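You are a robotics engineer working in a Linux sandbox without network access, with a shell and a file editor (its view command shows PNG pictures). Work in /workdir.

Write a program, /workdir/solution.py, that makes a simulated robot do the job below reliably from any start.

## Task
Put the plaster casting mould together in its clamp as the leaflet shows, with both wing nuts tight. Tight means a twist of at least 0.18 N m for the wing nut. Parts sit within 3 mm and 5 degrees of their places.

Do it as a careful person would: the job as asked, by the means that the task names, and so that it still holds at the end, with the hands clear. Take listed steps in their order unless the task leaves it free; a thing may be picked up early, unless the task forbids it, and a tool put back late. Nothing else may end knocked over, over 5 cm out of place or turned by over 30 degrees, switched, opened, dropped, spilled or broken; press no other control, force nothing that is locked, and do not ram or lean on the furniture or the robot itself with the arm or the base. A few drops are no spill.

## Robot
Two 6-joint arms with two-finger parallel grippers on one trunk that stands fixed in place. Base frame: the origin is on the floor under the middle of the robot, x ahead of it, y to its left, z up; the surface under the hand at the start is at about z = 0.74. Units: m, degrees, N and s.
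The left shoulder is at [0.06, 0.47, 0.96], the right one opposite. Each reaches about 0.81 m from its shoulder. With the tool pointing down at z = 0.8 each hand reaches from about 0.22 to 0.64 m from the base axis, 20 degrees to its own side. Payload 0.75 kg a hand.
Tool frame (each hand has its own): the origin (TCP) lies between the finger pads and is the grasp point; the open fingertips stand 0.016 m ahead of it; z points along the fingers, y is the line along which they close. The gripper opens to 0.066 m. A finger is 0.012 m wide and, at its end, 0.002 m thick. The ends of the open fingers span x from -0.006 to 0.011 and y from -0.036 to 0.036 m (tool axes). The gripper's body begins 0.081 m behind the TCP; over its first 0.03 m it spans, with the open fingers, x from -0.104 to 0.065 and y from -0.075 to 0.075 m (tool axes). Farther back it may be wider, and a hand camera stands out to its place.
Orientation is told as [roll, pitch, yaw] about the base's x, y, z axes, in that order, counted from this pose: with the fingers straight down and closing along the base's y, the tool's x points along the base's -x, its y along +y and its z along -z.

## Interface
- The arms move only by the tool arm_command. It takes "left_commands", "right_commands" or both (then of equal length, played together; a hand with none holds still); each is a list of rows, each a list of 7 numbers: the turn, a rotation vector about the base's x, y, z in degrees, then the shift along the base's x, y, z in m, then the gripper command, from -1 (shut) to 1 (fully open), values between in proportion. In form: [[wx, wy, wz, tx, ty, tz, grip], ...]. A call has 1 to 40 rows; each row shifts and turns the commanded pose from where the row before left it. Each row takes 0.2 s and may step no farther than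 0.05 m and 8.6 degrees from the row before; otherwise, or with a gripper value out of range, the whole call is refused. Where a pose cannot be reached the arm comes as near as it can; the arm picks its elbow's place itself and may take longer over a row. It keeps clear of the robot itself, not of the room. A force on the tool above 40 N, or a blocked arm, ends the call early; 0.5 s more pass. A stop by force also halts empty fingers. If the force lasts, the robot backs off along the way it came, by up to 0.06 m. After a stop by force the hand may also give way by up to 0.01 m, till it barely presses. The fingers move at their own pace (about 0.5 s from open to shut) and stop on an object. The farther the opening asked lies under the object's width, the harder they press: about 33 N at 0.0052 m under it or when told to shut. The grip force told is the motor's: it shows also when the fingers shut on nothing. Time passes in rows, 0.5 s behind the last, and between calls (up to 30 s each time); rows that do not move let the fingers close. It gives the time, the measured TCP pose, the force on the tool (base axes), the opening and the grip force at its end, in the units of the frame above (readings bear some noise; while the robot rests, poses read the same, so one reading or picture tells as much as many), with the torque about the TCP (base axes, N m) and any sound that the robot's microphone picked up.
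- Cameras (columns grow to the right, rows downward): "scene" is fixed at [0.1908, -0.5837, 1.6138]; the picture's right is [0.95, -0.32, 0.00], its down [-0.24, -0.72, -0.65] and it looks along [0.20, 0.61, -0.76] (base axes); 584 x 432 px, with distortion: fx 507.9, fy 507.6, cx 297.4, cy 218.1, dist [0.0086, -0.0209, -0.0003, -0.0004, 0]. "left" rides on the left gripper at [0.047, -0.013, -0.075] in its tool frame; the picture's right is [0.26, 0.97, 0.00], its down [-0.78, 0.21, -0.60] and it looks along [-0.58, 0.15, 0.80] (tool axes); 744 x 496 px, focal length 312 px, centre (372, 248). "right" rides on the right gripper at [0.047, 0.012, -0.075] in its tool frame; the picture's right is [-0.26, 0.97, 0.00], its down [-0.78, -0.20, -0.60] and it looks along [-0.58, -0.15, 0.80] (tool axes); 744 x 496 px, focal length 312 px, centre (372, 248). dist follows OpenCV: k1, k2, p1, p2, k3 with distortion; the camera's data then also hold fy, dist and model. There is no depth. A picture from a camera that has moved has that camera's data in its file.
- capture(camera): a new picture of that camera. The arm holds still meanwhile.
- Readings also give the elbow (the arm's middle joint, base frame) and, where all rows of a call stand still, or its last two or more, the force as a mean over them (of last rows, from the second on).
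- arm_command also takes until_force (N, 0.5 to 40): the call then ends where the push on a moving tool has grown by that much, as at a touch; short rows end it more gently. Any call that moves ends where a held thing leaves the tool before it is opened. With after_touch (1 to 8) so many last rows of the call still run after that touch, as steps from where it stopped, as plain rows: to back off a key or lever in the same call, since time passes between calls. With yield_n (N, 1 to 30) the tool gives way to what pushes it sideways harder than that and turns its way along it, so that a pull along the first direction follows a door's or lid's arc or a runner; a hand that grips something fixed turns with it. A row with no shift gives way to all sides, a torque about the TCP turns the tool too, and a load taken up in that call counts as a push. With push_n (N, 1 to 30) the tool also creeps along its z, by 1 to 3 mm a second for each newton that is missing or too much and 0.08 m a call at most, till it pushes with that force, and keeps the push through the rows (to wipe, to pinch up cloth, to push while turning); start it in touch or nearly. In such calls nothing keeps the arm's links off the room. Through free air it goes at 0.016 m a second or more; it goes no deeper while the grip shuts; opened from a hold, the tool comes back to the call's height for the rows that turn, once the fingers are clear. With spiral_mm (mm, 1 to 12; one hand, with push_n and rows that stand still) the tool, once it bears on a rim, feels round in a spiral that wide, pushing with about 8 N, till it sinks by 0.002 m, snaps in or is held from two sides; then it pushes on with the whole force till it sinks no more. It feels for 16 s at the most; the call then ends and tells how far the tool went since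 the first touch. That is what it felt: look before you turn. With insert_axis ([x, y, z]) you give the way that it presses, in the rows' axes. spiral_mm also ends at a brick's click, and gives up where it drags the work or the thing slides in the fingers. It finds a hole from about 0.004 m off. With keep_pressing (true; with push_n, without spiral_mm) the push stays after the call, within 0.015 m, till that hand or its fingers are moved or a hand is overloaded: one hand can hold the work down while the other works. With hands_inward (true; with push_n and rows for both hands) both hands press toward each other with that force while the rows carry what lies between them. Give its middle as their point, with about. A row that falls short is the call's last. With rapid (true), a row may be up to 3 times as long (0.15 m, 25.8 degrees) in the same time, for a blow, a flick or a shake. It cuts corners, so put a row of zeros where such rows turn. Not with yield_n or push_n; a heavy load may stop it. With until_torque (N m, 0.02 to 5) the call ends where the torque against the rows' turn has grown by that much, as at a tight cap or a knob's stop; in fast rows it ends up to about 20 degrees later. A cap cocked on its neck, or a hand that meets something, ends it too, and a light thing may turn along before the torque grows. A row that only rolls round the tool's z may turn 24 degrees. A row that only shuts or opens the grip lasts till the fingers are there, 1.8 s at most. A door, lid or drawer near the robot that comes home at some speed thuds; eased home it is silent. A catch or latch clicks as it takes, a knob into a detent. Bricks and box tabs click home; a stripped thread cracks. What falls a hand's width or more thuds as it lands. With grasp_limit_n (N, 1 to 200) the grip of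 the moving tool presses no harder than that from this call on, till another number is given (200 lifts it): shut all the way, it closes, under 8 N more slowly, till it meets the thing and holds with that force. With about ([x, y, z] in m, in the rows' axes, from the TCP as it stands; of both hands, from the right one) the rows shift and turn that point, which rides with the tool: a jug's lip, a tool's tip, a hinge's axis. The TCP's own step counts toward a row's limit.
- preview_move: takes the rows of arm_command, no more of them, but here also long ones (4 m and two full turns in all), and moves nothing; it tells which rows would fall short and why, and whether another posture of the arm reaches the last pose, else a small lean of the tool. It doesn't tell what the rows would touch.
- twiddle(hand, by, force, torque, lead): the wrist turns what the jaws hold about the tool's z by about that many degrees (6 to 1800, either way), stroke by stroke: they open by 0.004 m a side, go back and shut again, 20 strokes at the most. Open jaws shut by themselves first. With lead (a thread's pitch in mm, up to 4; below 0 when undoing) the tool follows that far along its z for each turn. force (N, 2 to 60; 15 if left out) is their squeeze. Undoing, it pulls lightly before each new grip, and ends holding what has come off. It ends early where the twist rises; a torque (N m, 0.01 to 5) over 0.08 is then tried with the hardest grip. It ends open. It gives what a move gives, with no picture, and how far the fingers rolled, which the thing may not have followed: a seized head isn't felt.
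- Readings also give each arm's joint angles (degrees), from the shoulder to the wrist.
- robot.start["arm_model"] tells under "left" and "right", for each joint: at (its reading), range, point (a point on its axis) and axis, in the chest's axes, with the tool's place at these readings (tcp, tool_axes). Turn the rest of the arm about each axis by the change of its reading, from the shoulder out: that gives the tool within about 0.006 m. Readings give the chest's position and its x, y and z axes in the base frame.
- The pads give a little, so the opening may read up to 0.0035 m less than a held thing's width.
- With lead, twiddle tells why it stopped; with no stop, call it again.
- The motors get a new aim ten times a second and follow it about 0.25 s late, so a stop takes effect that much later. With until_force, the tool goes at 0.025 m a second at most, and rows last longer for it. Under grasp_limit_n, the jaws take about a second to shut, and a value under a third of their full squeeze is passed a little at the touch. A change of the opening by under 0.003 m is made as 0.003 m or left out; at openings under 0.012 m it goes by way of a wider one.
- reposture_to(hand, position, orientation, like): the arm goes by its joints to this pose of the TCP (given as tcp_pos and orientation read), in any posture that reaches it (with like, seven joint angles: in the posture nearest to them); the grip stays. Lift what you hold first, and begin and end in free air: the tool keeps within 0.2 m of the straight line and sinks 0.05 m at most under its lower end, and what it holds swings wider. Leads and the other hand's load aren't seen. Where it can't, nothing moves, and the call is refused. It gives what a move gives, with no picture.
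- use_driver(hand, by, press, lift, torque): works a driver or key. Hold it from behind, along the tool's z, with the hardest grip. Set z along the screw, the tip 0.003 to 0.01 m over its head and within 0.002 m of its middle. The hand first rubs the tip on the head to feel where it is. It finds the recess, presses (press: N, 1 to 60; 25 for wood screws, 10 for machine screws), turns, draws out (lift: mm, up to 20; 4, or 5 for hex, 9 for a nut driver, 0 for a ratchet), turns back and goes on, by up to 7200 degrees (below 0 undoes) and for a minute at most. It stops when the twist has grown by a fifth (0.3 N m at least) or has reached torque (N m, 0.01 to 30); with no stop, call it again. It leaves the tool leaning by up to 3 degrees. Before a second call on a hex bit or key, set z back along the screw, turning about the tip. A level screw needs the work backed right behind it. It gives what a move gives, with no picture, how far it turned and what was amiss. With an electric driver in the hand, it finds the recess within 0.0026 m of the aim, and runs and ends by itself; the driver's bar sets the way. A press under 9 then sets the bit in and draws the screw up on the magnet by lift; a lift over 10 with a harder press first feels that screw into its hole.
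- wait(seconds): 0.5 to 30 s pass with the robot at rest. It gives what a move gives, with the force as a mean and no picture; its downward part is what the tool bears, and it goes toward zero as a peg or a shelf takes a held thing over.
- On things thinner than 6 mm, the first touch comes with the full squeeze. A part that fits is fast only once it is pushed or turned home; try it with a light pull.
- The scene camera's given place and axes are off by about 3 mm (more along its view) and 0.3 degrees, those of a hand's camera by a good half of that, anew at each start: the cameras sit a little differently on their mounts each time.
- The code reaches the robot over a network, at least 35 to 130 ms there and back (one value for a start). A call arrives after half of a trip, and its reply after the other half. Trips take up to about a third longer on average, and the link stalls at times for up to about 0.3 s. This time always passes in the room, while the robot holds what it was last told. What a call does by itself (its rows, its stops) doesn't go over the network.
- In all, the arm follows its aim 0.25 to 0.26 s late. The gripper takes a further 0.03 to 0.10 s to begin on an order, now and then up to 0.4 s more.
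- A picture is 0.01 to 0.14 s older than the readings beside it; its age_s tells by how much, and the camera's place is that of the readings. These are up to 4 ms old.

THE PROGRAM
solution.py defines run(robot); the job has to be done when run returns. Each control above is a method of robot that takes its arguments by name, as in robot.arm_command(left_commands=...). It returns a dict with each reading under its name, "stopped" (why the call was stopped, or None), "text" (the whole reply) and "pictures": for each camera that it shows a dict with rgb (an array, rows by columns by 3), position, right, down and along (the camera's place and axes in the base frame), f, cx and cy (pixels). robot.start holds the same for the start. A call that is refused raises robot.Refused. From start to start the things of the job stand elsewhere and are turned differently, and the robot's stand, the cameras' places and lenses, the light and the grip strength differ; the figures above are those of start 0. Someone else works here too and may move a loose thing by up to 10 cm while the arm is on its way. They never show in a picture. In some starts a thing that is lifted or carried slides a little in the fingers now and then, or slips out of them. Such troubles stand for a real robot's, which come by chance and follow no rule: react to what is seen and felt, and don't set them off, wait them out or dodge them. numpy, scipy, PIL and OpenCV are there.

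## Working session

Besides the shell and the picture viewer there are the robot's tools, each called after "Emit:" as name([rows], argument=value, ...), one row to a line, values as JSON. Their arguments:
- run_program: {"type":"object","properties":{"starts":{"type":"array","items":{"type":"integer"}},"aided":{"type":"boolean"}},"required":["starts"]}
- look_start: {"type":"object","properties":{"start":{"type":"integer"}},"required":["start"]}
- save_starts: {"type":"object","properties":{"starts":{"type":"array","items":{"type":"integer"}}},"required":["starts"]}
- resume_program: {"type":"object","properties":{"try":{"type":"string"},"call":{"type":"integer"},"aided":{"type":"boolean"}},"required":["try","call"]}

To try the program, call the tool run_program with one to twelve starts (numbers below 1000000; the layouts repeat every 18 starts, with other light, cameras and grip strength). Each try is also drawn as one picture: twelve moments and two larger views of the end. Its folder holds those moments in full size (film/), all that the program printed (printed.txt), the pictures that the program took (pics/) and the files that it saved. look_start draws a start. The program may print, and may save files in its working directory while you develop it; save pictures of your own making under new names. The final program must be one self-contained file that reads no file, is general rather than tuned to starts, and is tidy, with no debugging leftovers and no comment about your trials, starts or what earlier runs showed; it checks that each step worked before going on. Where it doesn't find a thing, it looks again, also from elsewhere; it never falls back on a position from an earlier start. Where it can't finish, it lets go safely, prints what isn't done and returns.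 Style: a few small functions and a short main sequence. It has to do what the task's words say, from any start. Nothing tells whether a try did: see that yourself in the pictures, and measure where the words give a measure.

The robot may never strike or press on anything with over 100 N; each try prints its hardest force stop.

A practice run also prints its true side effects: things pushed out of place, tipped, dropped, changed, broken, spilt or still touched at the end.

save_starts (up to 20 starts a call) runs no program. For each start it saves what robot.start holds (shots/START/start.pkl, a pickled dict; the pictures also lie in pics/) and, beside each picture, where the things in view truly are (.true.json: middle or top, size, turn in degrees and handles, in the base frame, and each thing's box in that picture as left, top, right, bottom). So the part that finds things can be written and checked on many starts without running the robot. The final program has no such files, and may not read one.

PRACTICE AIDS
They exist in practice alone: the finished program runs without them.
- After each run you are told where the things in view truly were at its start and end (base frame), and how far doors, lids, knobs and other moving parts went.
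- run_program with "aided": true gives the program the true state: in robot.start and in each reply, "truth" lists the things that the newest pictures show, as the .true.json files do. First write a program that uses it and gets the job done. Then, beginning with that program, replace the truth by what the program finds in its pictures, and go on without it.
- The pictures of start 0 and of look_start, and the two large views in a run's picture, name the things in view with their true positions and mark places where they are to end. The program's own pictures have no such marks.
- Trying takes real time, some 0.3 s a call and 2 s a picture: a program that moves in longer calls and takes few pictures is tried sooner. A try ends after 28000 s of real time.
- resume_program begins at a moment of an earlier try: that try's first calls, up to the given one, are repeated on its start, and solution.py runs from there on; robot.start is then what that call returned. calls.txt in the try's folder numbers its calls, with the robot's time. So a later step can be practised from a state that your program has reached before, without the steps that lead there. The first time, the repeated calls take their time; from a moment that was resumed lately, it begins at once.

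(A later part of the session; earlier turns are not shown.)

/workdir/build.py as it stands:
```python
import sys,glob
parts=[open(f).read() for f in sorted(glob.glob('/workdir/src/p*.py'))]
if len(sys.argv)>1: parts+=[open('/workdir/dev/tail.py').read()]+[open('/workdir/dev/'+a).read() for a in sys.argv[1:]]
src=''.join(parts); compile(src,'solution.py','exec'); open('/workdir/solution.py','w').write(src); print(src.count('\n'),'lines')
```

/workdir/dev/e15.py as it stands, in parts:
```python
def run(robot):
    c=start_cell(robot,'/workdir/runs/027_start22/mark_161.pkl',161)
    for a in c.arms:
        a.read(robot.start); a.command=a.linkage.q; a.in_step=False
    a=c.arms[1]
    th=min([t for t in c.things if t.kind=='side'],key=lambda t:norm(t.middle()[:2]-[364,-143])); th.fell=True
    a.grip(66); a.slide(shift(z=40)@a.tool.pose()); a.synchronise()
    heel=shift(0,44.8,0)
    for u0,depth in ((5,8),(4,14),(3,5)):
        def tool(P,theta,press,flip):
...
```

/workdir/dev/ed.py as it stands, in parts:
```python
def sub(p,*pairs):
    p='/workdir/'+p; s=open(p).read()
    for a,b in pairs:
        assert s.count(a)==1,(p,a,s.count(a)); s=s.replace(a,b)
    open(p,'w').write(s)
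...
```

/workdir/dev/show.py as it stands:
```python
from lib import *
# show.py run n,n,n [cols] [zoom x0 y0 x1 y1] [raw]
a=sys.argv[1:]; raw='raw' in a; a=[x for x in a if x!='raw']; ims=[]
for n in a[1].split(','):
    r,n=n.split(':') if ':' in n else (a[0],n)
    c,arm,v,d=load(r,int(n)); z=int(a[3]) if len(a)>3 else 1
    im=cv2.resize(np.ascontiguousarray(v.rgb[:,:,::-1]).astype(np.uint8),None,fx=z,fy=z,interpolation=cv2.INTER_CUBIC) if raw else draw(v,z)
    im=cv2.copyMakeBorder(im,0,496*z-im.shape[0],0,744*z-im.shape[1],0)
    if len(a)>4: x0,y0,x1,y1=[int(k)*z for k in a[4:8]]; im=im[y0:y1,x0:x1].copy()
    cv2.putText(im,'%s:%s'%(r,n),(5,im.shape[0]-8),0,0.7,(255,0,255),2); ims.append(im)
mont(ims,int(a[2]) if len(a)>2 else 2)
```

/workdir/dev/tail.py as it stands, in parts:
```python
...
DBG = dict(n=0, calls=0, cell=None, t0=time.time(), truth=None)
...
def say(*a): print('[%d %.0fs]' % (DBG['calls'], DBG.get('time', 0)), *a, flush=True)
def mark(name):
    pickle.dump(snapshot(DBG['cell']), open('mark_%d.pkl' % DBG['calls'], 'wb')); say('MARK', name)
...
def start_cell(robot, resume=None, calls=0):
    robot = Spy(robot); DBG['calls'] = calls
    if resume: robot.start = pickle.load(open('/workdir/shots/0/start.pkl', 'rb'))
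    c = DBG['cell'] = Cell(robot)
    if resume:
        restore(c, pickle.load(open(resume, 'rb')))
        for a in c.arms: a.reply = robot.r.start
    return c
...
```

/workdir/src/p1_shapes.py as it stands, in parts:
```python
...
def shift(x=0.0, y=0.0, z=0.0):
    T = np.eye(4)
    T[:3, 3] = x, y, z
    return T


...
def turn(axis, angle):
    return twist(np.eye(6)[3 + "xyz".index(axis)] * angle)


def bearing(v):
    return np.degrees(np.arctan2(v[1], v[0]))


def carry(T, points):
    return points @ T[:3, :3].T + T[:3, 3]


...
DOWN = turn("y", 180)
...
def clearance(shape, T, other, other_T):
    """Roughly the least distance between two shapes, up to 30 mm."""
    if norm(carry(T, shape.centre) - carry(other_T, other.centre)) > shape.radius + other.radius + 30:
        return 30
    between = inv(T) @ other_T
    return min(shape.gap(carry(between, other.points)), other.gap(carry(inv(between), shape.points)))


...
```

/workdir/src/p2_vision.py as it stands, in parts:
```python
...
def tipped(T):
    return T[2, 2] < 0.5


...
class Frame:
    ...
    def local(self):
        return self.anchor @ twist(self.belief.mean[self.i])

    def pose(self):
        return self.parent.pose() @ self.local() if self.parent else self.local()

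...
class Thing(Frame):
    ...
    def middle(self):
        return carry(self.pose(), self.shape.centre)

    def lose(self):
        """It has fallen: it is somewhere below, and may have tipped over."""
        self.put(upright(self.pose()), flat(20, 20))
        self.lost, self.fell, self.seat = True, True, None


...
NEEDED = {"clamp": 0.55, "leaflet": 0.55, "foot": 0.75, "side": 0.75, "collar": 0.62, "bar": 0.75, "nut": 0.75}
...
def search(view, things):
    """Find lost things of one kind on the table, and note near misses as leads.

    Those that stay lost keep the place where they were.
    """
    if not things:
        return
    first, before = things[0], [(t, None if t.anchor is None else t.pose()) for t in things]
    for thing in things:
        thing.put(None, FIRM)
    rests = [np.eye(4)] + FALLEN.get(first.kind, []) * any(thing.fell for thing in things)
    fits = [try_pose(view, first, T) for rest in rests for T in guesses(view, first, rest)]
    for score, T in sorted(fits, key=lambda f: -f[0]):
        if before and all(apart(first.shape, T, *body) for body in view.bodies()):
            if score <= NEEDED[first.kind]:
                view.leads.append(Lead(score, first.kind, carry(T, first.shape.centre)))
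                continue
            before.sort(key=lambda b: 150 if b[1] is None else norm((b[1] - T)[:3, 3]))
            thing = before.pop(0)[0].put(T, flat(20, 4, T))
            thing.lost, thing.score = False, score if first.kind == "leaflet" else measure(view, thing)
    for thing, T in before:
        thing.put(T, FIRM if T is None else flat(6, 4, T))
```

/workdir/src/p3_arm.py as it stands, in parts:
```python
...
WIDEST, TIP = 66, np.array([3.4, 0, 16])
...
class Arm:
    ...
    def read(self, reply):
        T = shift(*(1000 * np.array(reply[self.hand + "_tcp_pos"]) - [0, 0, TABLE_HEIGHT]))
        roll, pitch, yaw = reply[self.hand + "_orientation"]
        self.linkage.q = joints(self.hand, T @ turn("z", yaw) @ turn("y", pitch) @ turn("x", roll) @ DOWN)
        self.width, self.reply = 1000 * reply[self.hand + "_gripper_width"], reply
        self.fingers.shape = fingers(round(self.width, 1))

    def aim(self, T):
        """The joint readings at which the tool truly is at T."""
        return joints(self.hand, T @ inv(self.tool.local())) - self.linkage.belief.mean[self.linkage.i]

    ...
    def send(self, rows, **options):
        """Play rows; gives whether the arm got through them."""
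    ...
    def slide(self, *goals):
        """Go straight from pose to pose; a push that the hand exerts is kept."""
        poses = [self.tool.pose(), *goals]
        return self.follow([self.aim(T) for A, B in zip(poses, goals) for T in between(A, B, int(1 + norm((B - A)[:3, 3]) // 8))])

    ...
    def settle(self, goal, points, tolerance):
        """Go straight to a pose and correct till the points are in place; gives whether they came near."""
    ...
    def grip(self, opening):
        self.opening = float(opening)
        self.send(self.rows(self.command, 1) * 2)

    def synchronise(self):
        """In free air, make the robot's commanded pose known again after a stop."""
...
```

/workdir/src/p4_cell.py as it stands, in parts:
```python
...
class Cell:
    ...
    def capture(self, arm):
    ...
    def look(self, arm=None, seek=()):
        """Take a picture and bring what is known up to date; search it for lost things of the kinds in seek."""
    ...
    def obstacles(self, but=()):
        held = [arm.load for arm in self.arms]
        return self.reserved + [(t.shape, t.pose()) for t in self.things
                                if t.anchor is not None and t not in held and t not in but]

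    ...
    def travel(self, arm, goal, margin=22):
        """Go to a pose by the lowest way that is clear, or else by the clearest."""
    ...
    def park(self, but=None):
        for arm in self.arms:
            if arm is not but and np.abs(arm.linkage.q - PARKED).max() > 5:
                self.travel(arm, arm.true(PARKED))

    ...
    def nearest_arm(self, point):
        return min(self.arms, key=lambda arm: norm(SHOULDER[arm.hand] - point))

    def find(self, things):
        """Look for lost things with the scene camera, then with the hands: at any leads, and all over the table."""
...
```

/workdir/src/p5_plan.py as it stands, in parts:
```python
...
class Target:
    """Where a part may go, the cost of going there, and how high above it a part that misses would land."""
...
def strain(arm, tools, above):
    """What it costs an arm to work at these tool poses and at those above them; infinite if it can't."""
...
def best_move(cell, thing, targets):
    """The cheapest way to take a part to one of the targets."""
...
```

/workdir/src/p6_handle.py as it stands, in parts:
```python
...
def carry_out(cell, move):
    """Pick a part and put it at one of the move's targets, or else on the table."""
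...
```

```bash
cd /workdir; cat > dev/e16.py <<'EOF'
def tr_side(th):
    m=th.middle(); x=min([x for x in DBG['truth'] if 'side' in x['name']],key=lambda x:norm(np.array(x['centre'][:2])*1000-m[:2]))
    return (np.array(x['centre'])*1000-[0,0,740]).round(), x['yaw'], x['tilt']
def attempt(c,th,mode,u0,depth,pace):
    P=th.pose(); back=P[2,1]<0
    pivot=shift(0,44.8 if back else 15.56,0); contact=np.array([0,22+u0*9/70 if back else 44.8,u0])
    def tool(P,fwd,up,o):
        flip,tilt,lean=o
        return shift(*carry(P,contact))@turn('z',bearing(P[:3,2]))@shift(-fwd,0,up)@turn('x',lean)@turn('y',-tilt)@turn('z',flip)@DOWN@shift(*-TIP)
    opts=[(float(strain(a,tool(P,0,0,o),tool(P,0,40,o))+strain(a,tool(P,45,-12,o),tool(P,45,40,o)))+(o[1]/20)**2+(o[2]/10)**2,k,o) for k,a in enumerate(c.arms) for o in product((0,180),(12,22,32),(-20,-10,0,10,20))]
    cost,k,o=min(opts); a=c.arms[k]
    if not np.isfinite(cost): say('INFEASIBLE'); return None
    c.park(but=a); a.opening=0.
    c.travel(a,tool(P,0,45,o))
    for up in (20,4):
        c.look(a); P=th.pose(); a.settle(tool(P,0,up,o),TIP[None],1.2)
    t0=tr_side(th); m0=th.middle()
    sag=a.command-a.linkage.q
    go=lambda fwd,up,pace: a.rows(a.aim(tool(P,fwd,up,o))+sag,pace)
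    rows=go(0,-depth,0.06); rows+=a.rows(a.command,1)*2
    H=22.5 if back else 29
    if mode=='flick':
        rows+=go(46,-13,pace)
    elif mode=='flick2':
        rows+=go(6,-depth,0.1)+go(46,-13,pace)
    else:
        for t in range(10,91,10):
            s,co=np.sin(np.radians(t)),np.cos(np.radians(t)); R=H-depth; u=u0+4
            rows+=go(R*s+u*(1-co)+pace[1]*s,R*co+u*s-H,pace[0])
    rows+=a.rows(a.command,1)*3
    a.send(rows); c.capture(a); t1=tr_side(th)
    a.send(a.rows(a.aim(tool(P,60,50,o))+sag,0.2)); a.synchronise()
    a.grip(66); th.lose(); c.look(a,seek=['side']); c.find([th])
    if th.lost: return None
    t2=tr_side(th)
    say('RESULT',mode,u0,depth,pace,a.hand,o,'back' if back else 'ridges',m0,t0,'->',t1[2],t2,'seen',th.middle(),'tipped' if tipped(th.pose()) else 'UP',th.pose()[2,1].round(1))
    return not tipped(th.pose())
def knock(c,th,rs):
    spots=[Target(shift(x,y)@turn('z',yaw)@shift(*-th.shape.centre[:2]),rs.uniform(0,6)) for x in (370,420,470) for y in (-260,-200,-140) for yaw in range(0,360,30)]
    obs=c.obstacles(but=[th])
    spots=[s for s in spots if all(clearance(th.shape,s.local@shift(0,y,0),*b)>=25 for b in obs for y in (-40,0,45,90))]
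    m=best_move(c,th,[spots[i] for i in rs.permutation(len(spots))[:6]])
    if m.cost<40: carry_out(c,m)
    if tipped(th.pose()): return
    P=th.pose()
    tool=lambda y,z,f: P@shift(0,y,z)@turn('z',90+f)@DOWN@shift(*-TIP)
    a=c.nearest_arm(P[:3,3]); f=min((0,180),key=lambda f:strain(a,tool(10,62,f),tool(10,100,f)))
    c.park(but=a); a.opening=0.; c.travel(a,tool(12,100,f)); a.slide(tool(12,62,f),tool(52,64,f),tool(52,120,f)); a.grip(66)
    th.lose(); c.find([th])
def run(robot):
    c=start_cell(robot,'/workdir/runs/027_start22/mark_161.pkl',161)
    for a in c.arms:
        a.read(robot.start); a.command=a.linkage.q; a.in_step=False
    a=c.arms[1]
    th=min([t for t in c.things if t.kind=='side'],key=lambda t:norm(t.middle()[:2]-[364,-143])); th.fell=True
    a.grip(66); a.slide(shift(z=40)@a.tool.pose()); a.synchronise()
    rs=np.random.default_rng(1)
    V=[('flick',5,6,1),('flick',5,6,0.5),('arc',5,6,(0.1,0)),('flick2',5,7,1),('arc',5,8,(0.3,4)),('flick',5,6,0.34)]
    try:
        for v in V*3:
            if not tipped(th.pose()): knock(c,th,rs)
            if th.lost: break
            if tipped(th.pose()) and attempt(c,th,*v) is None: break
    except Exception: print(traceback.format_exc())
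    mark('end')
EOF
python build.py e16.py
```

```text
1711 lines
```

Emit:
resume_program(try="027_start22", call=161, aided=true)

```text
start 22: the program ran to its end; ended at 431 s after 33 calls; force stops 0; side effects: none; picture: runs/035_start22/film.png
truly, at the start (base frame, m): mould foot middle [0.351, 0.371, 0.754], turned -149.0 degrees; mould side middle [0.571, -0.103, 0.775], turned 55.0 degrees; mould side middle [0.397, 0.222, 0.775], turned -6.0 degrees; mould side middle [0.486, 0.025, 0.775], turned 168.0 degrees; mould side middle [0.385, -0.091, 0.775], turned 62.0 degrees; pouring collar middle [0.39, 0.63, 0.751], turned -61.0 degrees; clamp bar middle [0.683, 0.358, 0.746], turned 83.0 degrees; wing nut middle [0.692, 0.111, 0.75], turned 162.0 degrees; wing nut middle [0.405, 0.107, 0.75], turned 135.0 degrees
truly, at the end (base frame, m): mould foot middle [0.535, 0.249, 0.772], turned -180.0 degrees; mould side middle [0.571, -0.103, 0.775], turned 55.0 degrees; mould side middle [0.535, 0.279, 0.807], turned 180.0 degrees; mould side middle [0.565, 0.249, 0.807], turned 90.0 degrees; mould side middle [0.31, -0.093, 0.755], turned -3.0 degrees; pouring collar middle [0.39, 0.63, 0.751], turned -61.0 degrees; clamp bar middle [0.683, 0.358, 0.746], turned 83.0 degrees; wing nut middle [0.319, 0.002, 0.75], turned -149.0 degrees; wing nut middle [0.405, 0.107, 0.75], turned 135.0 degrees
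[166 337s] look 1 right le79 si100 si100 nu96 jump [ 0.6 -1.  -0.2 -0.  -0.1  0.3] 0.6s
[167 339s]   settle 1 calls miss [-0.7 -0.6 -0.3] max 0.9 q [ 53.  43.  77.  -9.  72. -34.]
[168 339s] look 2 right le79 si100 si100 nu93 jump [ 0.3 -0.8 -0.6 -0.1 -0.   0.1] 0.5s
[171 342s]   settle 3 calls miss [0.3 0.7 0.5] max 0.8 q [ 53.  44.  77. -10.  70. -34.]
[176 349s] look 3 right cl72 le79 si? nu92 nu95 jump [-0.9 -2.9 -0.8 -0.5 -0.2  0.2] 3.7s
[178 357s] look 4 scene cl83 le79 fo73 co74 ba92 si98 si82 si89 si90 nu?0 nu?31  16.4s
[178 357s] RESULT flick 5 6 1 right (180, 12, 0) back [ 364.6 -142.4   14.7] (array([ 364., -143.,   15.]), 0.0, 90) -> 90 (array([ 364., -143.,   15.]), 0.0, 90) seen [ 366.2 -141.5   13.7] tipped -1.0
[180 378s] look 5 right le79 si100 si97 nu? nu97 jump [-0.2  0.3 -0.6  0.1  0.1  0. ] 5.9s
[183 388s]   settle 3 calls miss [ 0.6 -0.8 -0.5] max 1.0 q [ 57.  44.  75.  -9.  73. -30.]
[184 388s] look 6 right le79 si100 nu? nu83 jump [ 0.5 -1.2 -1.1 -0.  -0.1  0. ] 4.1s
[186 394s]   settle 2 calls miss [-1.  -0.2  0.4] max 1.1 q [ 61.  47.  72.  -8.  73. -24.]
[191 401s] look 7 right le79 si? nu98 nu95 jump [ 0.2 -1.  -1.3 -0.1  0.   0.1] 5.0s
[193 411s] look 8 scene cl83 le79 fo75 co74 ba92 si98 si97 si90 si91 nu?0 nu?31  15.3s
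[193 411s] RESULT flick 5 6 0.5 right (180, 12, 0) back [312.3 -94.5  14.5] (array([310., -95.,  15.]), -3.0, 90) -> 90 (array([310., -93.,  15.]), -3.0, 90) seen [ 189.5 -229.     9.3] tipped -1.0
[194 431s] TEXT right hand out of reach, approached as far as the arm can: row 18 (row 18: the arm would meet the robot's body; short by 0.012 m and 4.0 degrees)
Traceback (most recent call last):
  File "solution.py", line 1709, in run
    if tipped(th.pose()) and attempt(c,th,*v) is None: break
                             ~~~~~~~^^^^^^^^^
  File "solution.py", line 1660, in attempt
    c.travel(a,tool(P,0,45,o))
    ~~~~~~~~^^^^^^^^^^^^^^^^^^
  File "solution.py", line 965, in travel
    raise Trouble("the arm was stopped on its way")
<run_path>.Trouble: the arm was stopped on its way

[194 431s] MARK end
```

```bash
cd /workdir/dev; python show.py 35 2,3,6,7,8,4 2; cat ../runs/035_start22/calls.txt | tail -36 | cut -c1-220
```

```text
159 329.4 s capture
160 331.3 s arm_command
161 331.4 s capture
162 332.8 s arm_command
163 334.6 s arm_command
164 335.5 s reposture_to
165 337.1 s arm_command
166 337.2 s capture
167 339.0 s arm_command
168 339.1 s capture
169 340.8 s arm_command
170 341.6 s arm_command
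171 342.4 s arm_command
172 345.1 s arm_command
173 345.2 s capture
174 347.3 s arm_command
175 348.9 s arm_command
176 349.0 s capture
177 357.4 s arm_command
178 357.4 s capture
179 378.2 s arm_command
180 378.3 s capture
181 385.8 s arm_command
182 386.6 s arm_command
183 387.5 s arm_command
184 387.6 s capture
185 393.5 s arm_command
186 394.4 s arm_command
187 397.4 s arm_command
188 397.5 s capture
189 399.6 s arm_command
190 401.0 s arm_command
191 401.1 s capture
192 411.1 s arm_command
193 411.2 s capture
194 430.8 s arm_command
```

View /tmp/a.png

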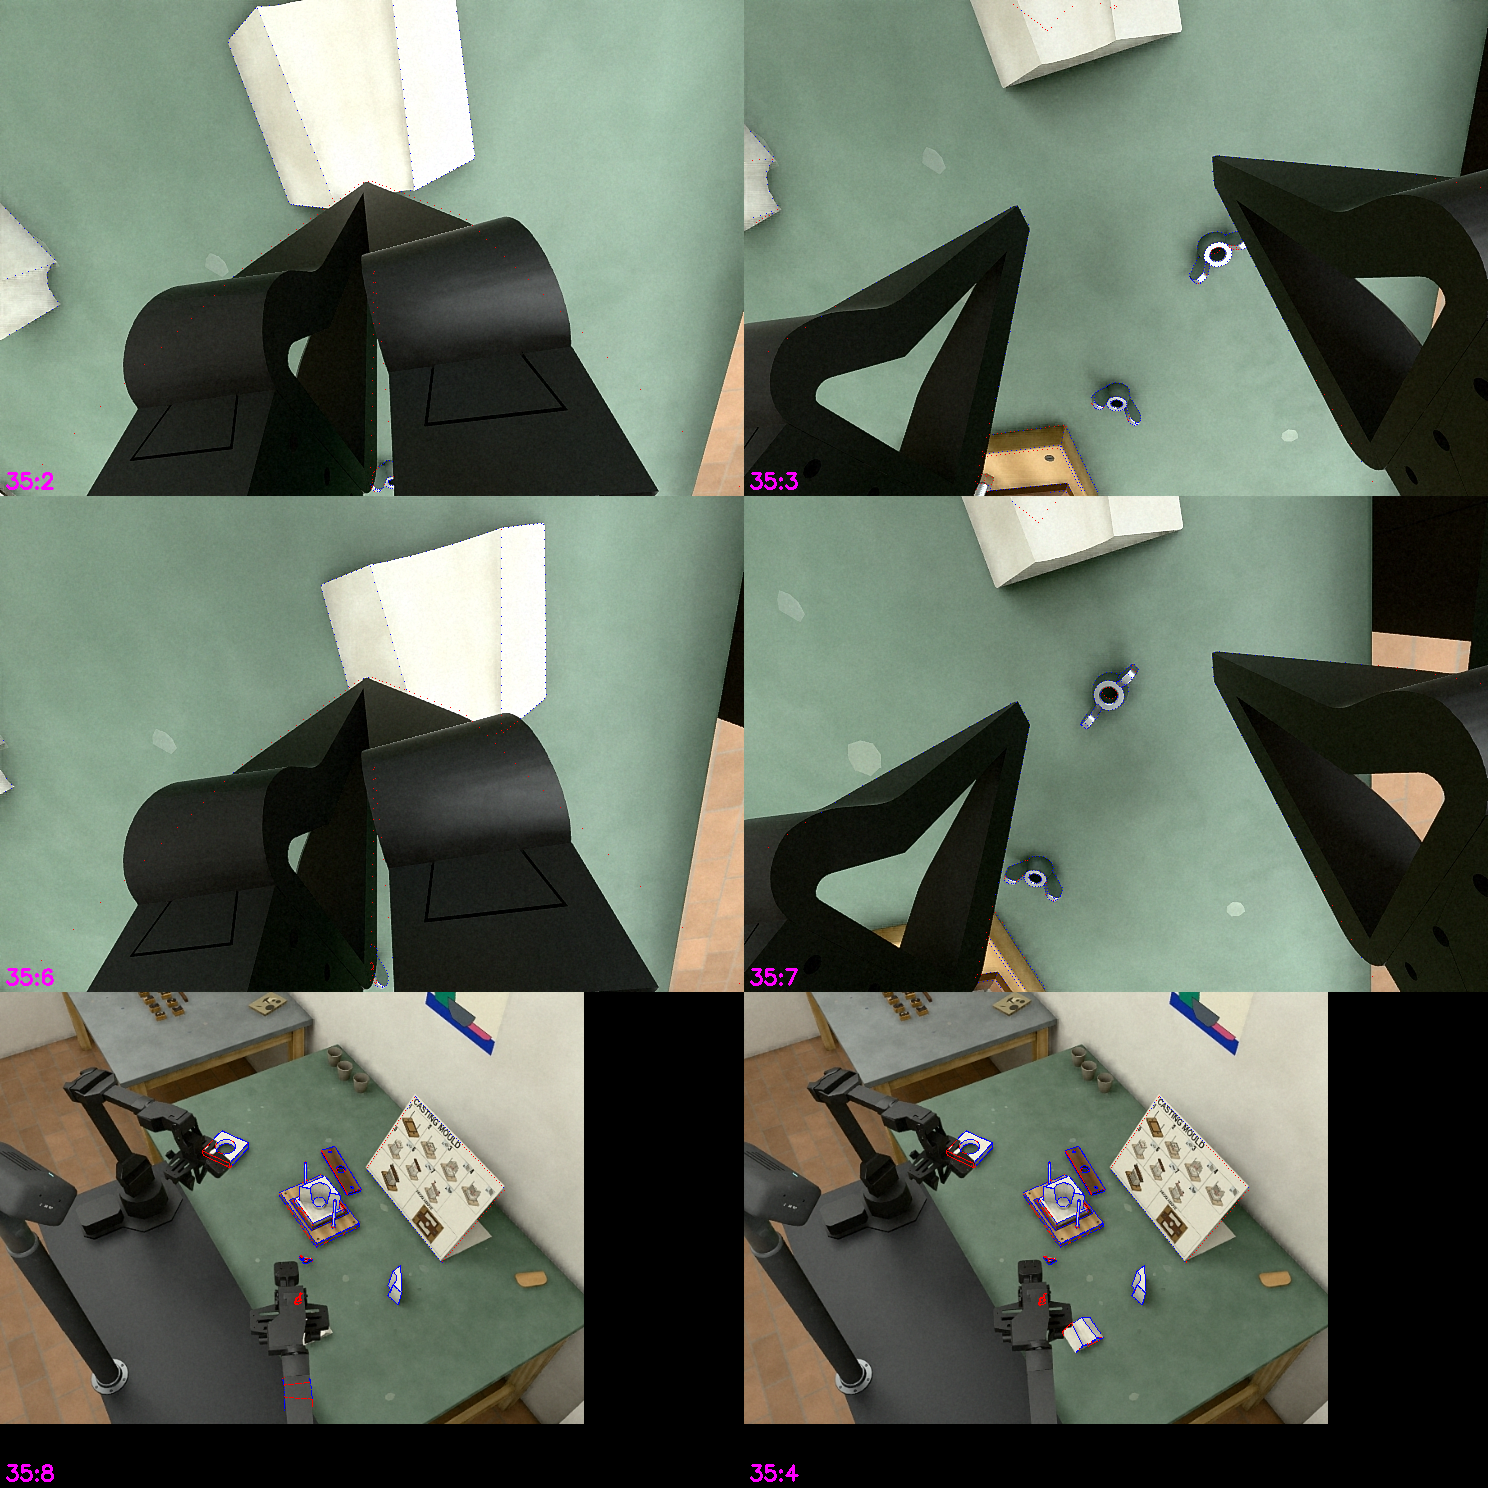

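```bash
cd /workdir/dev; cat ed.py; cat > /tmp/p.py <<'EOF'
from ed import *
sub('p2_vision.py','''            if score <= NEEDED[first.kind]:
''','''            if score <= NEEDED[first.kind] or tipped(T) and not view.camera.parent:  # A hand's camera has to confirm it.
''')
EOF
PYTHONPATH=. python /tmp/p.py; cd ..; sed -i 's/a.grip(66); th.lose(); c.look(a,seek=\[.side.\]); c.find(\[th\])/a.grip(66); th.lose(); c.look_at(a,m0,260,0,10,["side"]); c.find([th])/' dev/e16.py; sed -i "s/^    V=.*/    V=[('arc',5,6,(0.1,0)),('arc',5,8,(0.3,4)),('flick2',5,7,1),('flick',5,6,0.34),('arc',7,10,(0.1,4)),('arc',5,6,(1,4))]/; s/V\*3/V*2/" dev/e16.py; python build.py e16.py; cat /tmp/rp1.txt | wc -l
```

```text
def sub(p,*pairs):
    p='/workdir/'+p; s=open(p).read()
    for a,b in pairs:
        assert s.count(a)==1,(p,a,s.count(a)); s=s.replace(a,b)
    open(p,'w').write(s)
def cut(p,a,b,new):
    p='/workdir/'+p; s=open(p).read(); i=s.index(a); j=s.index(b,i) if b else len(s); open(p,'w').write(s[:i]+new+s[j:])
1711 lines
0Traceback (most recent call last):
  File "/tmp/p.py", line 2, in <module>
    sub('p2_vision.py','''            if score <= NEEDED[first.kind]:
    ~~~^^^^^^^^^^^^^^^^^^^^^^^^^^^^^^^^^^^^^^^^^^^^^^^^^^^^^^^^^^^^^^
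    ''','''            if score <= NEEDED[first.kind] or tipped(T) and not view.camera.parent:  # A hand's camera has to confirm it.
    ^^^^^^^^^^^^^^^^^^^^^^^^^^^^^^^^^^^^^^^^^^^^^^^^^^^^^^^^^^^^^^^^^^^^^^^^^^^^^^^^^^^^^^^^^^^^^^^^^^^^^^^^^^^^^^^^^^^^^^^^^^^^^^^^
    ''')
    ^^^^
  File "/workdir/dev/ed.py", line 2, in sub
    p='/workdir/'+p; s=open(p).read()
                       ~~~~^^^
FileNotFoundError: [Errno 2] No such file or directory: '/workdir/p2_vision.py'
```

Emit:
resume_program(try="027_start22", call=161, aided=true)

```text
start 22: the program ran to its end; ended at 922 s after 267 calls; force stops 1, the hardest at 40 N; side effects: none; picture: runs/036_start22/film.png
truly, at the start (base frame, m): mould foot middle [0.351, 0.371, 0.754], turned -149.0 degrees; mould side middle [0.571, -0.103, 0.775], turned 55.0 degrees; mould side middle [0.397, 0.222, 0.775], turned -6.0 degrees; mould side middle [0.486, 0.025, 0.775], turned 168.0 degrees; mould side middle [0.385, -0.091, 0.775], turned 62.0 degrees; pouring collar middle [0.39, 0.63, 0.751], turned -61.0 degrees; clamp bar middle [0.683, 0.358, 0.746], turned 83.0 degrees; wing nut middle [0.692, 0.111, 0.75], turned 162.0 degrees; wing nut middle [0.405, 0.107, 0.75], turned 135.0 degrees
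truly, at the end (base frame, m): mould foot middle [0.535, 0.249, 0.772], turned -180.0 degrees; mould side middle [0.571, -0.103, 0.775], turned 55.0 degrees; mould side middle [0.535, 0.279, 0.807], turned 180.0 degrees; mould side middle [0.565, 0.249, 0.807], turned 90.0 degrees; mould side middle [0.337, -0.192, 0.755], turned -32.0 degrees; pouring collar middle [0.39, 0.63, 0.751], turned -61.0 degrees; clamp bar middle [0.683, 0.358, 0.746], turned 83.0 degrees; wing nut middle [0.319, 0.002, 0.75], turned -148.0 degrees; wing nut middle [0.405, 0.107, 0.75], turned 135.0 degrees
.4  -7.7  -0.4 179.8] off [-0.6  1.   9.4] rot [-0.   0.3 -0. ] err [ 3.6  3.  -0.6]
[373 791s]   settle 1 calls miss [ 0.1 -0.8 -0.8] max 0.9 q [44. 31. 95.  4. 57. 71.]
[377 796s] look 53 right le79 si100 nu? jump [ 0.6  0.7 -0.4  0.   0.   0.1] 0.3s
[377 796s] PLACED side off [ 0.5 -1.   0.   0.   0.   0. ] score 1.00 
[377 796s] MARK placed
[382 809s] look 54 scene cl84 le79 fo75 co74 ba92 si98 si97 si89 si90 nu?0 nu?22  17.7s
[384 831s] look 55 right le79 si100 nu96 nu? jump [ 0.6 -1.  -0.  -0.2 -0.   0.1] 0.5s
[385 833s]   settle 1 calls miss [-0.4 -0.9  1.5] max 1.1 q [ 48.  39.  85.  -4.  70. -11.]
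[386 833s] look 56 right le79 si100 nu97 nu? jump [-0.4 -1.  -0.3 -0.1  0.   0.1] 0.4s
[389 836s]   settle 3 calls miss [-0.1  0.2  0.4] max 0.3 q [ 48.  40.  86.  -4.  67. -11.]
[395 846s] look 57 right cl88 le79 fo68 ba95 si100 si100 si91 si87 nu? jump [ 0.2 -1.2 -0.9 -0.3  0.1  0.2] 15.1s
[395 846s] RESULT flick 5 6 0.34 right (180, 12, 0) back [ 345.7 -180.5   14.4] (array([ 343., -182.,   15.]), -30.0, 90) -> 90 (array([ 343., -182.,   15.]), -30.0, 90) seen [ 345.5 -178.9   14.4] tipped -1.0
[397 864s] look 58 right le79 si100 nu99 nu? jump [ 0.4 -0.3 -0.5  0.1 -0.2 -0.1] 0.4s
[401 869s]   settle 4 calls miss [-0.8 -0.5 -2.6] max 1.3 q [ 48.  38.  86.  -5.  69. -11.]
[402 869s] look 59 right le79 si100 nu98 nu? jump [ 0.3 -0.9 -0.8 -0.1 -0.   0.1] 0.4s
[404 871s]   settle 2 calls miss [ 0.2 -0.1  0.8] max 0.3 q [ 48.  40.  86.  -4.  67. -11.]
[410 884s] look 60 right cl86 le79 fo79 ba93 si99 si99 si95 si93 nu? jump [ 0.3 -1.2 -0.2 -0.1 -0.   0.2] 13.9s
[410 884s] RESULT arc 7 10 (0.1, 4) right (180, 12, 0) back [ 345.4 -179.7   14.6] (array([ 343., -182.,   15.]), -30.0, 90) -> 30 (array([ 341., -190.,   15.]), -28.0, 90) seen [ 343.  -185.8   14.3] tipped -1.0
[412 900s] look 61 right le79 si100 nu97 nu? jump [ 0.4 -0.2 -0.8  0.  -0.1 -0. ] 0.4s
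[416 905s]   settle 4 calls miss [ 0.   0.  -0.6] max 0.2 q [ 48.  37.  88.  -5.  68. -12.]
[417 905s] look 62 right le79 si100 nu96 nu? jump [ 0.2 -0.8 -0.7 -0.1 -0.1  0.1] 0.3s
[422 910s]   settle 5 calls miss [-0.4 -0.9 -2.2] max 1.3 q [ 48.  39.  88.  -4.  66. -12.]
[428 922s] look 63 right cl89 le79 fo75 ba94 si99 si99 si96 si96 nu? jump [ 0.1 -1.4 -0.6 -0.1  0.   0.1] 17.2s
[428 922s] RESULT arc 5 6 (1, 4) right (180, 12, 0) back [ 343.1 -186.5   14.7] (array([ 341., -190.,   15.]), -28.0, 90) -> 26 (array([ 337., -192.,   15.]), -32.0, 90) seen [ 339.3 -187.9   14.5] tipped -1.0
[428 922s] MARK end
```

```bash
cd /workdir/dev; cat > /tmp/p.py <<'EOF'
from ed import *
sub('src/p2_vision.py',('''            if score <= NEEDED[first.kind]:
''','''            if score <= NEEDED[first.kind] or tipped(T) and not view.camera.parent:  # A hand's camera has to confirm it.
'''))
EOF
PYTHONPATH=. python /tmp/p.py; grep -E "RESULT|STOPPED|INFEAS|Trying|TEXT" ../runs/036_start22/printed.txt | sed 's/array//g' | cut -c1-220
```

```text
[178 355s] RESULT arc 5 6 (0.1, 0) right (180, 12, 0) back [ 364.3 -142.3   14.9] (([ 364., -143.,   15.]), 0.0, 90) -> 5 (([ 362., -104.,   35.]), 4.0, 0) seen [ 363.8 -101.4   35. ] UP 0.0
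[215 438s] RESULT arc 5 8 (0.3, 4) right (180, 12, 0) back [ 420.6 -198.9   14.4] (([ 418., -203.,   15.]), -90.0, 90) -> 5 (([ 459., -203.,   35.]), -94.0, 0) seen [ 460.  -199.8   35. ] UP 0.0
[227 452s] STOPPED stopped in row 4 (right hand): the held thing left the tool; the commanded pose is now the measured one
Trying again, since the side has slipped out of the hand.
[243 492s] RESULT flick2 5 7 1 right (180, 12, 0) back [ 406.1 -202.4   15. ] (([ 404., -206.,   15.]), -95.0, 90) -> 0 (([ 453., -210.,   35.]), -95.0, 0) seen [ 453.9 -206.4   35. ] UP 0.0
[284 577s] RESULT flick 5 6 0.34 right (180, 12, 0) back [ 396.4 -239.6   14.4] (([ 395., -242.,   15.]), -30.0, 90) -> 90 (([ 395., -242.,   15.]), -30.0, 90) seen [ 396.7 -239.3   14.3] tipped -1.0
[296 616s] RESULT arc 7 10 (0.1, 4) right (180, 12, 0) back [ 396.9 -240.1   14.7] (([ 395., -242.,   15.]), -30.0, 90) -> 90 (([ 395., -242.,   15.]), -30.0, 90) seen [ 396.3 -239.4   14.4] tipped -1.0
[308 656s] RESULT arc 5 6 (1, 4) right (180, 12, 0) back [ 396.8 -239.9   14.7] (([ 395., -242.,   15.]), -30.0, 90) -> 4 (([ 415., -206.,   35.]), -29.0, 0) seen [ 416.1 -203.2   35. ] UP 0.0
[317 667s] STOPPED stopped in row 4 (right hand): the force on the tool passed its limit at 40 N (the readings are from after the stop); the commanded pose is now the measured one
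Trying again, since the side has slipped out of the hand.
Trying again, since the side is not where it was.
[345 731s] RESULT arc 5 8 (0.3, 4) right (180, 12, 0) back [ 390.8 -229.2   14.8] (([ 388., -232.,   15.]), -47.0, 90) -> 27 (([ 388., -231.,   15.]), -49.0, 90) seen [ 390.3 -228.9   14.4] tipped -1.0
[358 770s] RESULT flick2 5 7 1 right (180, 12, 0) back [ 390.6 -228.8   14.8] (([ 388., -231.,   15.]), -49.0, 90) -> 0 (([ 425., -199.,   35.]), -49.0, 0) seen [ 426.3 -197.    35. ] UP 0.0
[395 846s] RESULT flick 5 6 0.34 right (180, 12, 0) back [ 345.7 -180.5   14.4] (([ 343., -182.,   15.]), -30.0, 90) -> 90 (([ 343., -182.,   15.]), -30.0, 90) seen [ 345.5 -178.9   14.4] tipped -1.0
[410 884s] RESULT arc 7 10 (0.1, 4) right (180, 12, 0) back [ 345.4 -179.7   14.6] (([ 343., -182.,   15.]), -30.0, 90) -> 30 (([ 341., -190.,   15.]), -28.0, 90) seen [ 343.  -185.8   14.3] tipped -1.0
[428 922s] RESULT arc 5 6 (1, 4) right (180, 12, 0) back [ 343.1 -186.5   14.7] (([ 341., -190.,   15.]), -28.0, 90) -> 26 (([ 337., -192.,   15.]), -32.0, 90) seen [ 339.3 -187.9   14.5] tipped -1.0
```

```bash
cd /workdir/dev; grep -n -A22 "^\[308 " ../runs/036_start22/printed.txt | cut -c1-200 | head -50; cat /tmp/rp1.txt | wc -l
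```

```text
78:[308 656s] look 35 right le79 si100 si100 nu99 nu? jump [-0.2 -0.5 -0.9  0.  -0.2  0. ] 0.6s
79:[308 656s] RESULT arc 5 6 (1, 4) right (180, 12, 0) back [ 396.8 -239.9   14.7] (array([ 395., -242.,   15.]), -30.0, 90) -> 4 (array([ 415., -206.,   35.]), -29.0, 0) seen [ 416.1 -203.2   35. ] U
80-[311 660s] look 36 right le79 si89 si100 nu? jump [ 0.1 -0.4  0.8 -0.1 -0.1  0.2] 0.3s
81-[313 663s]   settle 2 calls miss [-0.7  0.4  0.3] max 0.9 q [34. 29. 94.  3. 61. 60.]
82-[314 663s] look 37 right le79 si100 nu? jump [ 0.4  0.2 -0.2  0.1 -0.1  0. ] 0.3s
83-[315 664s]   settle 1 calls miss [-0.1  0.3 -0.8] max 0.5 q [34. 31. 95.  4. 58. 60.]
84-[317 667s] STOPPED stopped in row 4 (right hand): the force on the tool passed its limit at 40 N (the readings are from after the stop); the commanded pose is now the measured one
85-[318 667s] look 38 right le79 si68 si0 nu? jump [ 0.1 -0.  -0.  -0.1 -0.   0.1] 0.4s
86-[318 667s]   held w 14.4 sc 0.012376944816220143 [ -13.3   44.9   66.3    3.6  -10.5 -155.8] err [-4.1  3.4 17.3]
87-[318 667s] PICK side right t5 s0 l0 w16 w 14.4 in hand [ 2.   1.2  2.9 -8.6  2.3 23.5] score 0.01
88-[318 667s] PLACE side spot [ 485.1 -233.9    0.     0.     0.   150. ] cost 1.6
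89-Trying again, since the side has slipped out of the hand.
90-[323 680s] look 39 scene cl85 le79 fo74 co72 ba92 si99 si96 si90 si89 nu?2 nu?24  2.9s
91-[328 696s] look 40 scene cl81 le79 fo73 co74 ba91 si99 si52 si89 si90 nu?8 nu?36  2.7s
92-[331 703s] look 41 right le79 si100 si100 nu97 nu? jump [ 0.1 -0.6 -0.3 -0.  -0.  -0. ] 6.8s
93-Trying again, since the side is not where it was.
94-[333 713s] look 42 right le79 si99 nu? jump [ 0.1 -0.8 -0.6  0.1 -0.   0.1] 0.2s
95-[337 717s]   settle 4 calls miss [ 1.3 -0.2  1.8] max 1.5 q [37. 39. 85. -3. 70. -5.]
96-[338 717s] look 43 right le79 si100 nu? jump [ 0.1 -0.5 -0.6 -0.  -0.   0.1] 0.3s
97-[339 719s]   settle 1 calls miss [ 0.1  1.1 -0.2] max 1.1 q [37. 41. 85. -3. 68. -5.]
98-[345 731s] look 44 right le79 si100 si98 nu99 nu? jump [-0.3 -1.  -0.5 -0.1 -0.1  0.1] 20.6s
99-[345 731s] RESULT arc 5 8 (0.3, 4) right (180, 12, 0) back [ 390.8 -229.2   14.8] (array([ 388., -232.,   15.]), -47.0, 90) -> 27 (array([ 388., -231.,   15.]), -49.0, 90) seen [ 390.3 -228.9   14.
100-[347 755s] look 45 right le79 si100 nu? jump [ 0.1 -0.7 -0.6 -0.  -0.   0.1] 0.3s
101-[350 758s]   settle 3 calls miss [-0.3  0.8 -1.5] max 1.0 q [37. 39. 84. -3. 71. -4.]
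0
```

```bash
cd /workdir/dev; python show.py 36 35,36,37,38 2; grep -n "^31[0-9] " ../runs/036_start22/calls.txt
```

```text
310:310 660.5 s arm_command
311:311 660.6 s capture
312:312 662.1 s arm_command
313:313 662.9 s arm_command
314:314 663.0 s capture
315:315 664.5 s arm_command
316:316 665.7 s arm_command
317:317 667.3 s arm_command
318:318 667.4 s capture
319:319 671.5 s reposture_to
```

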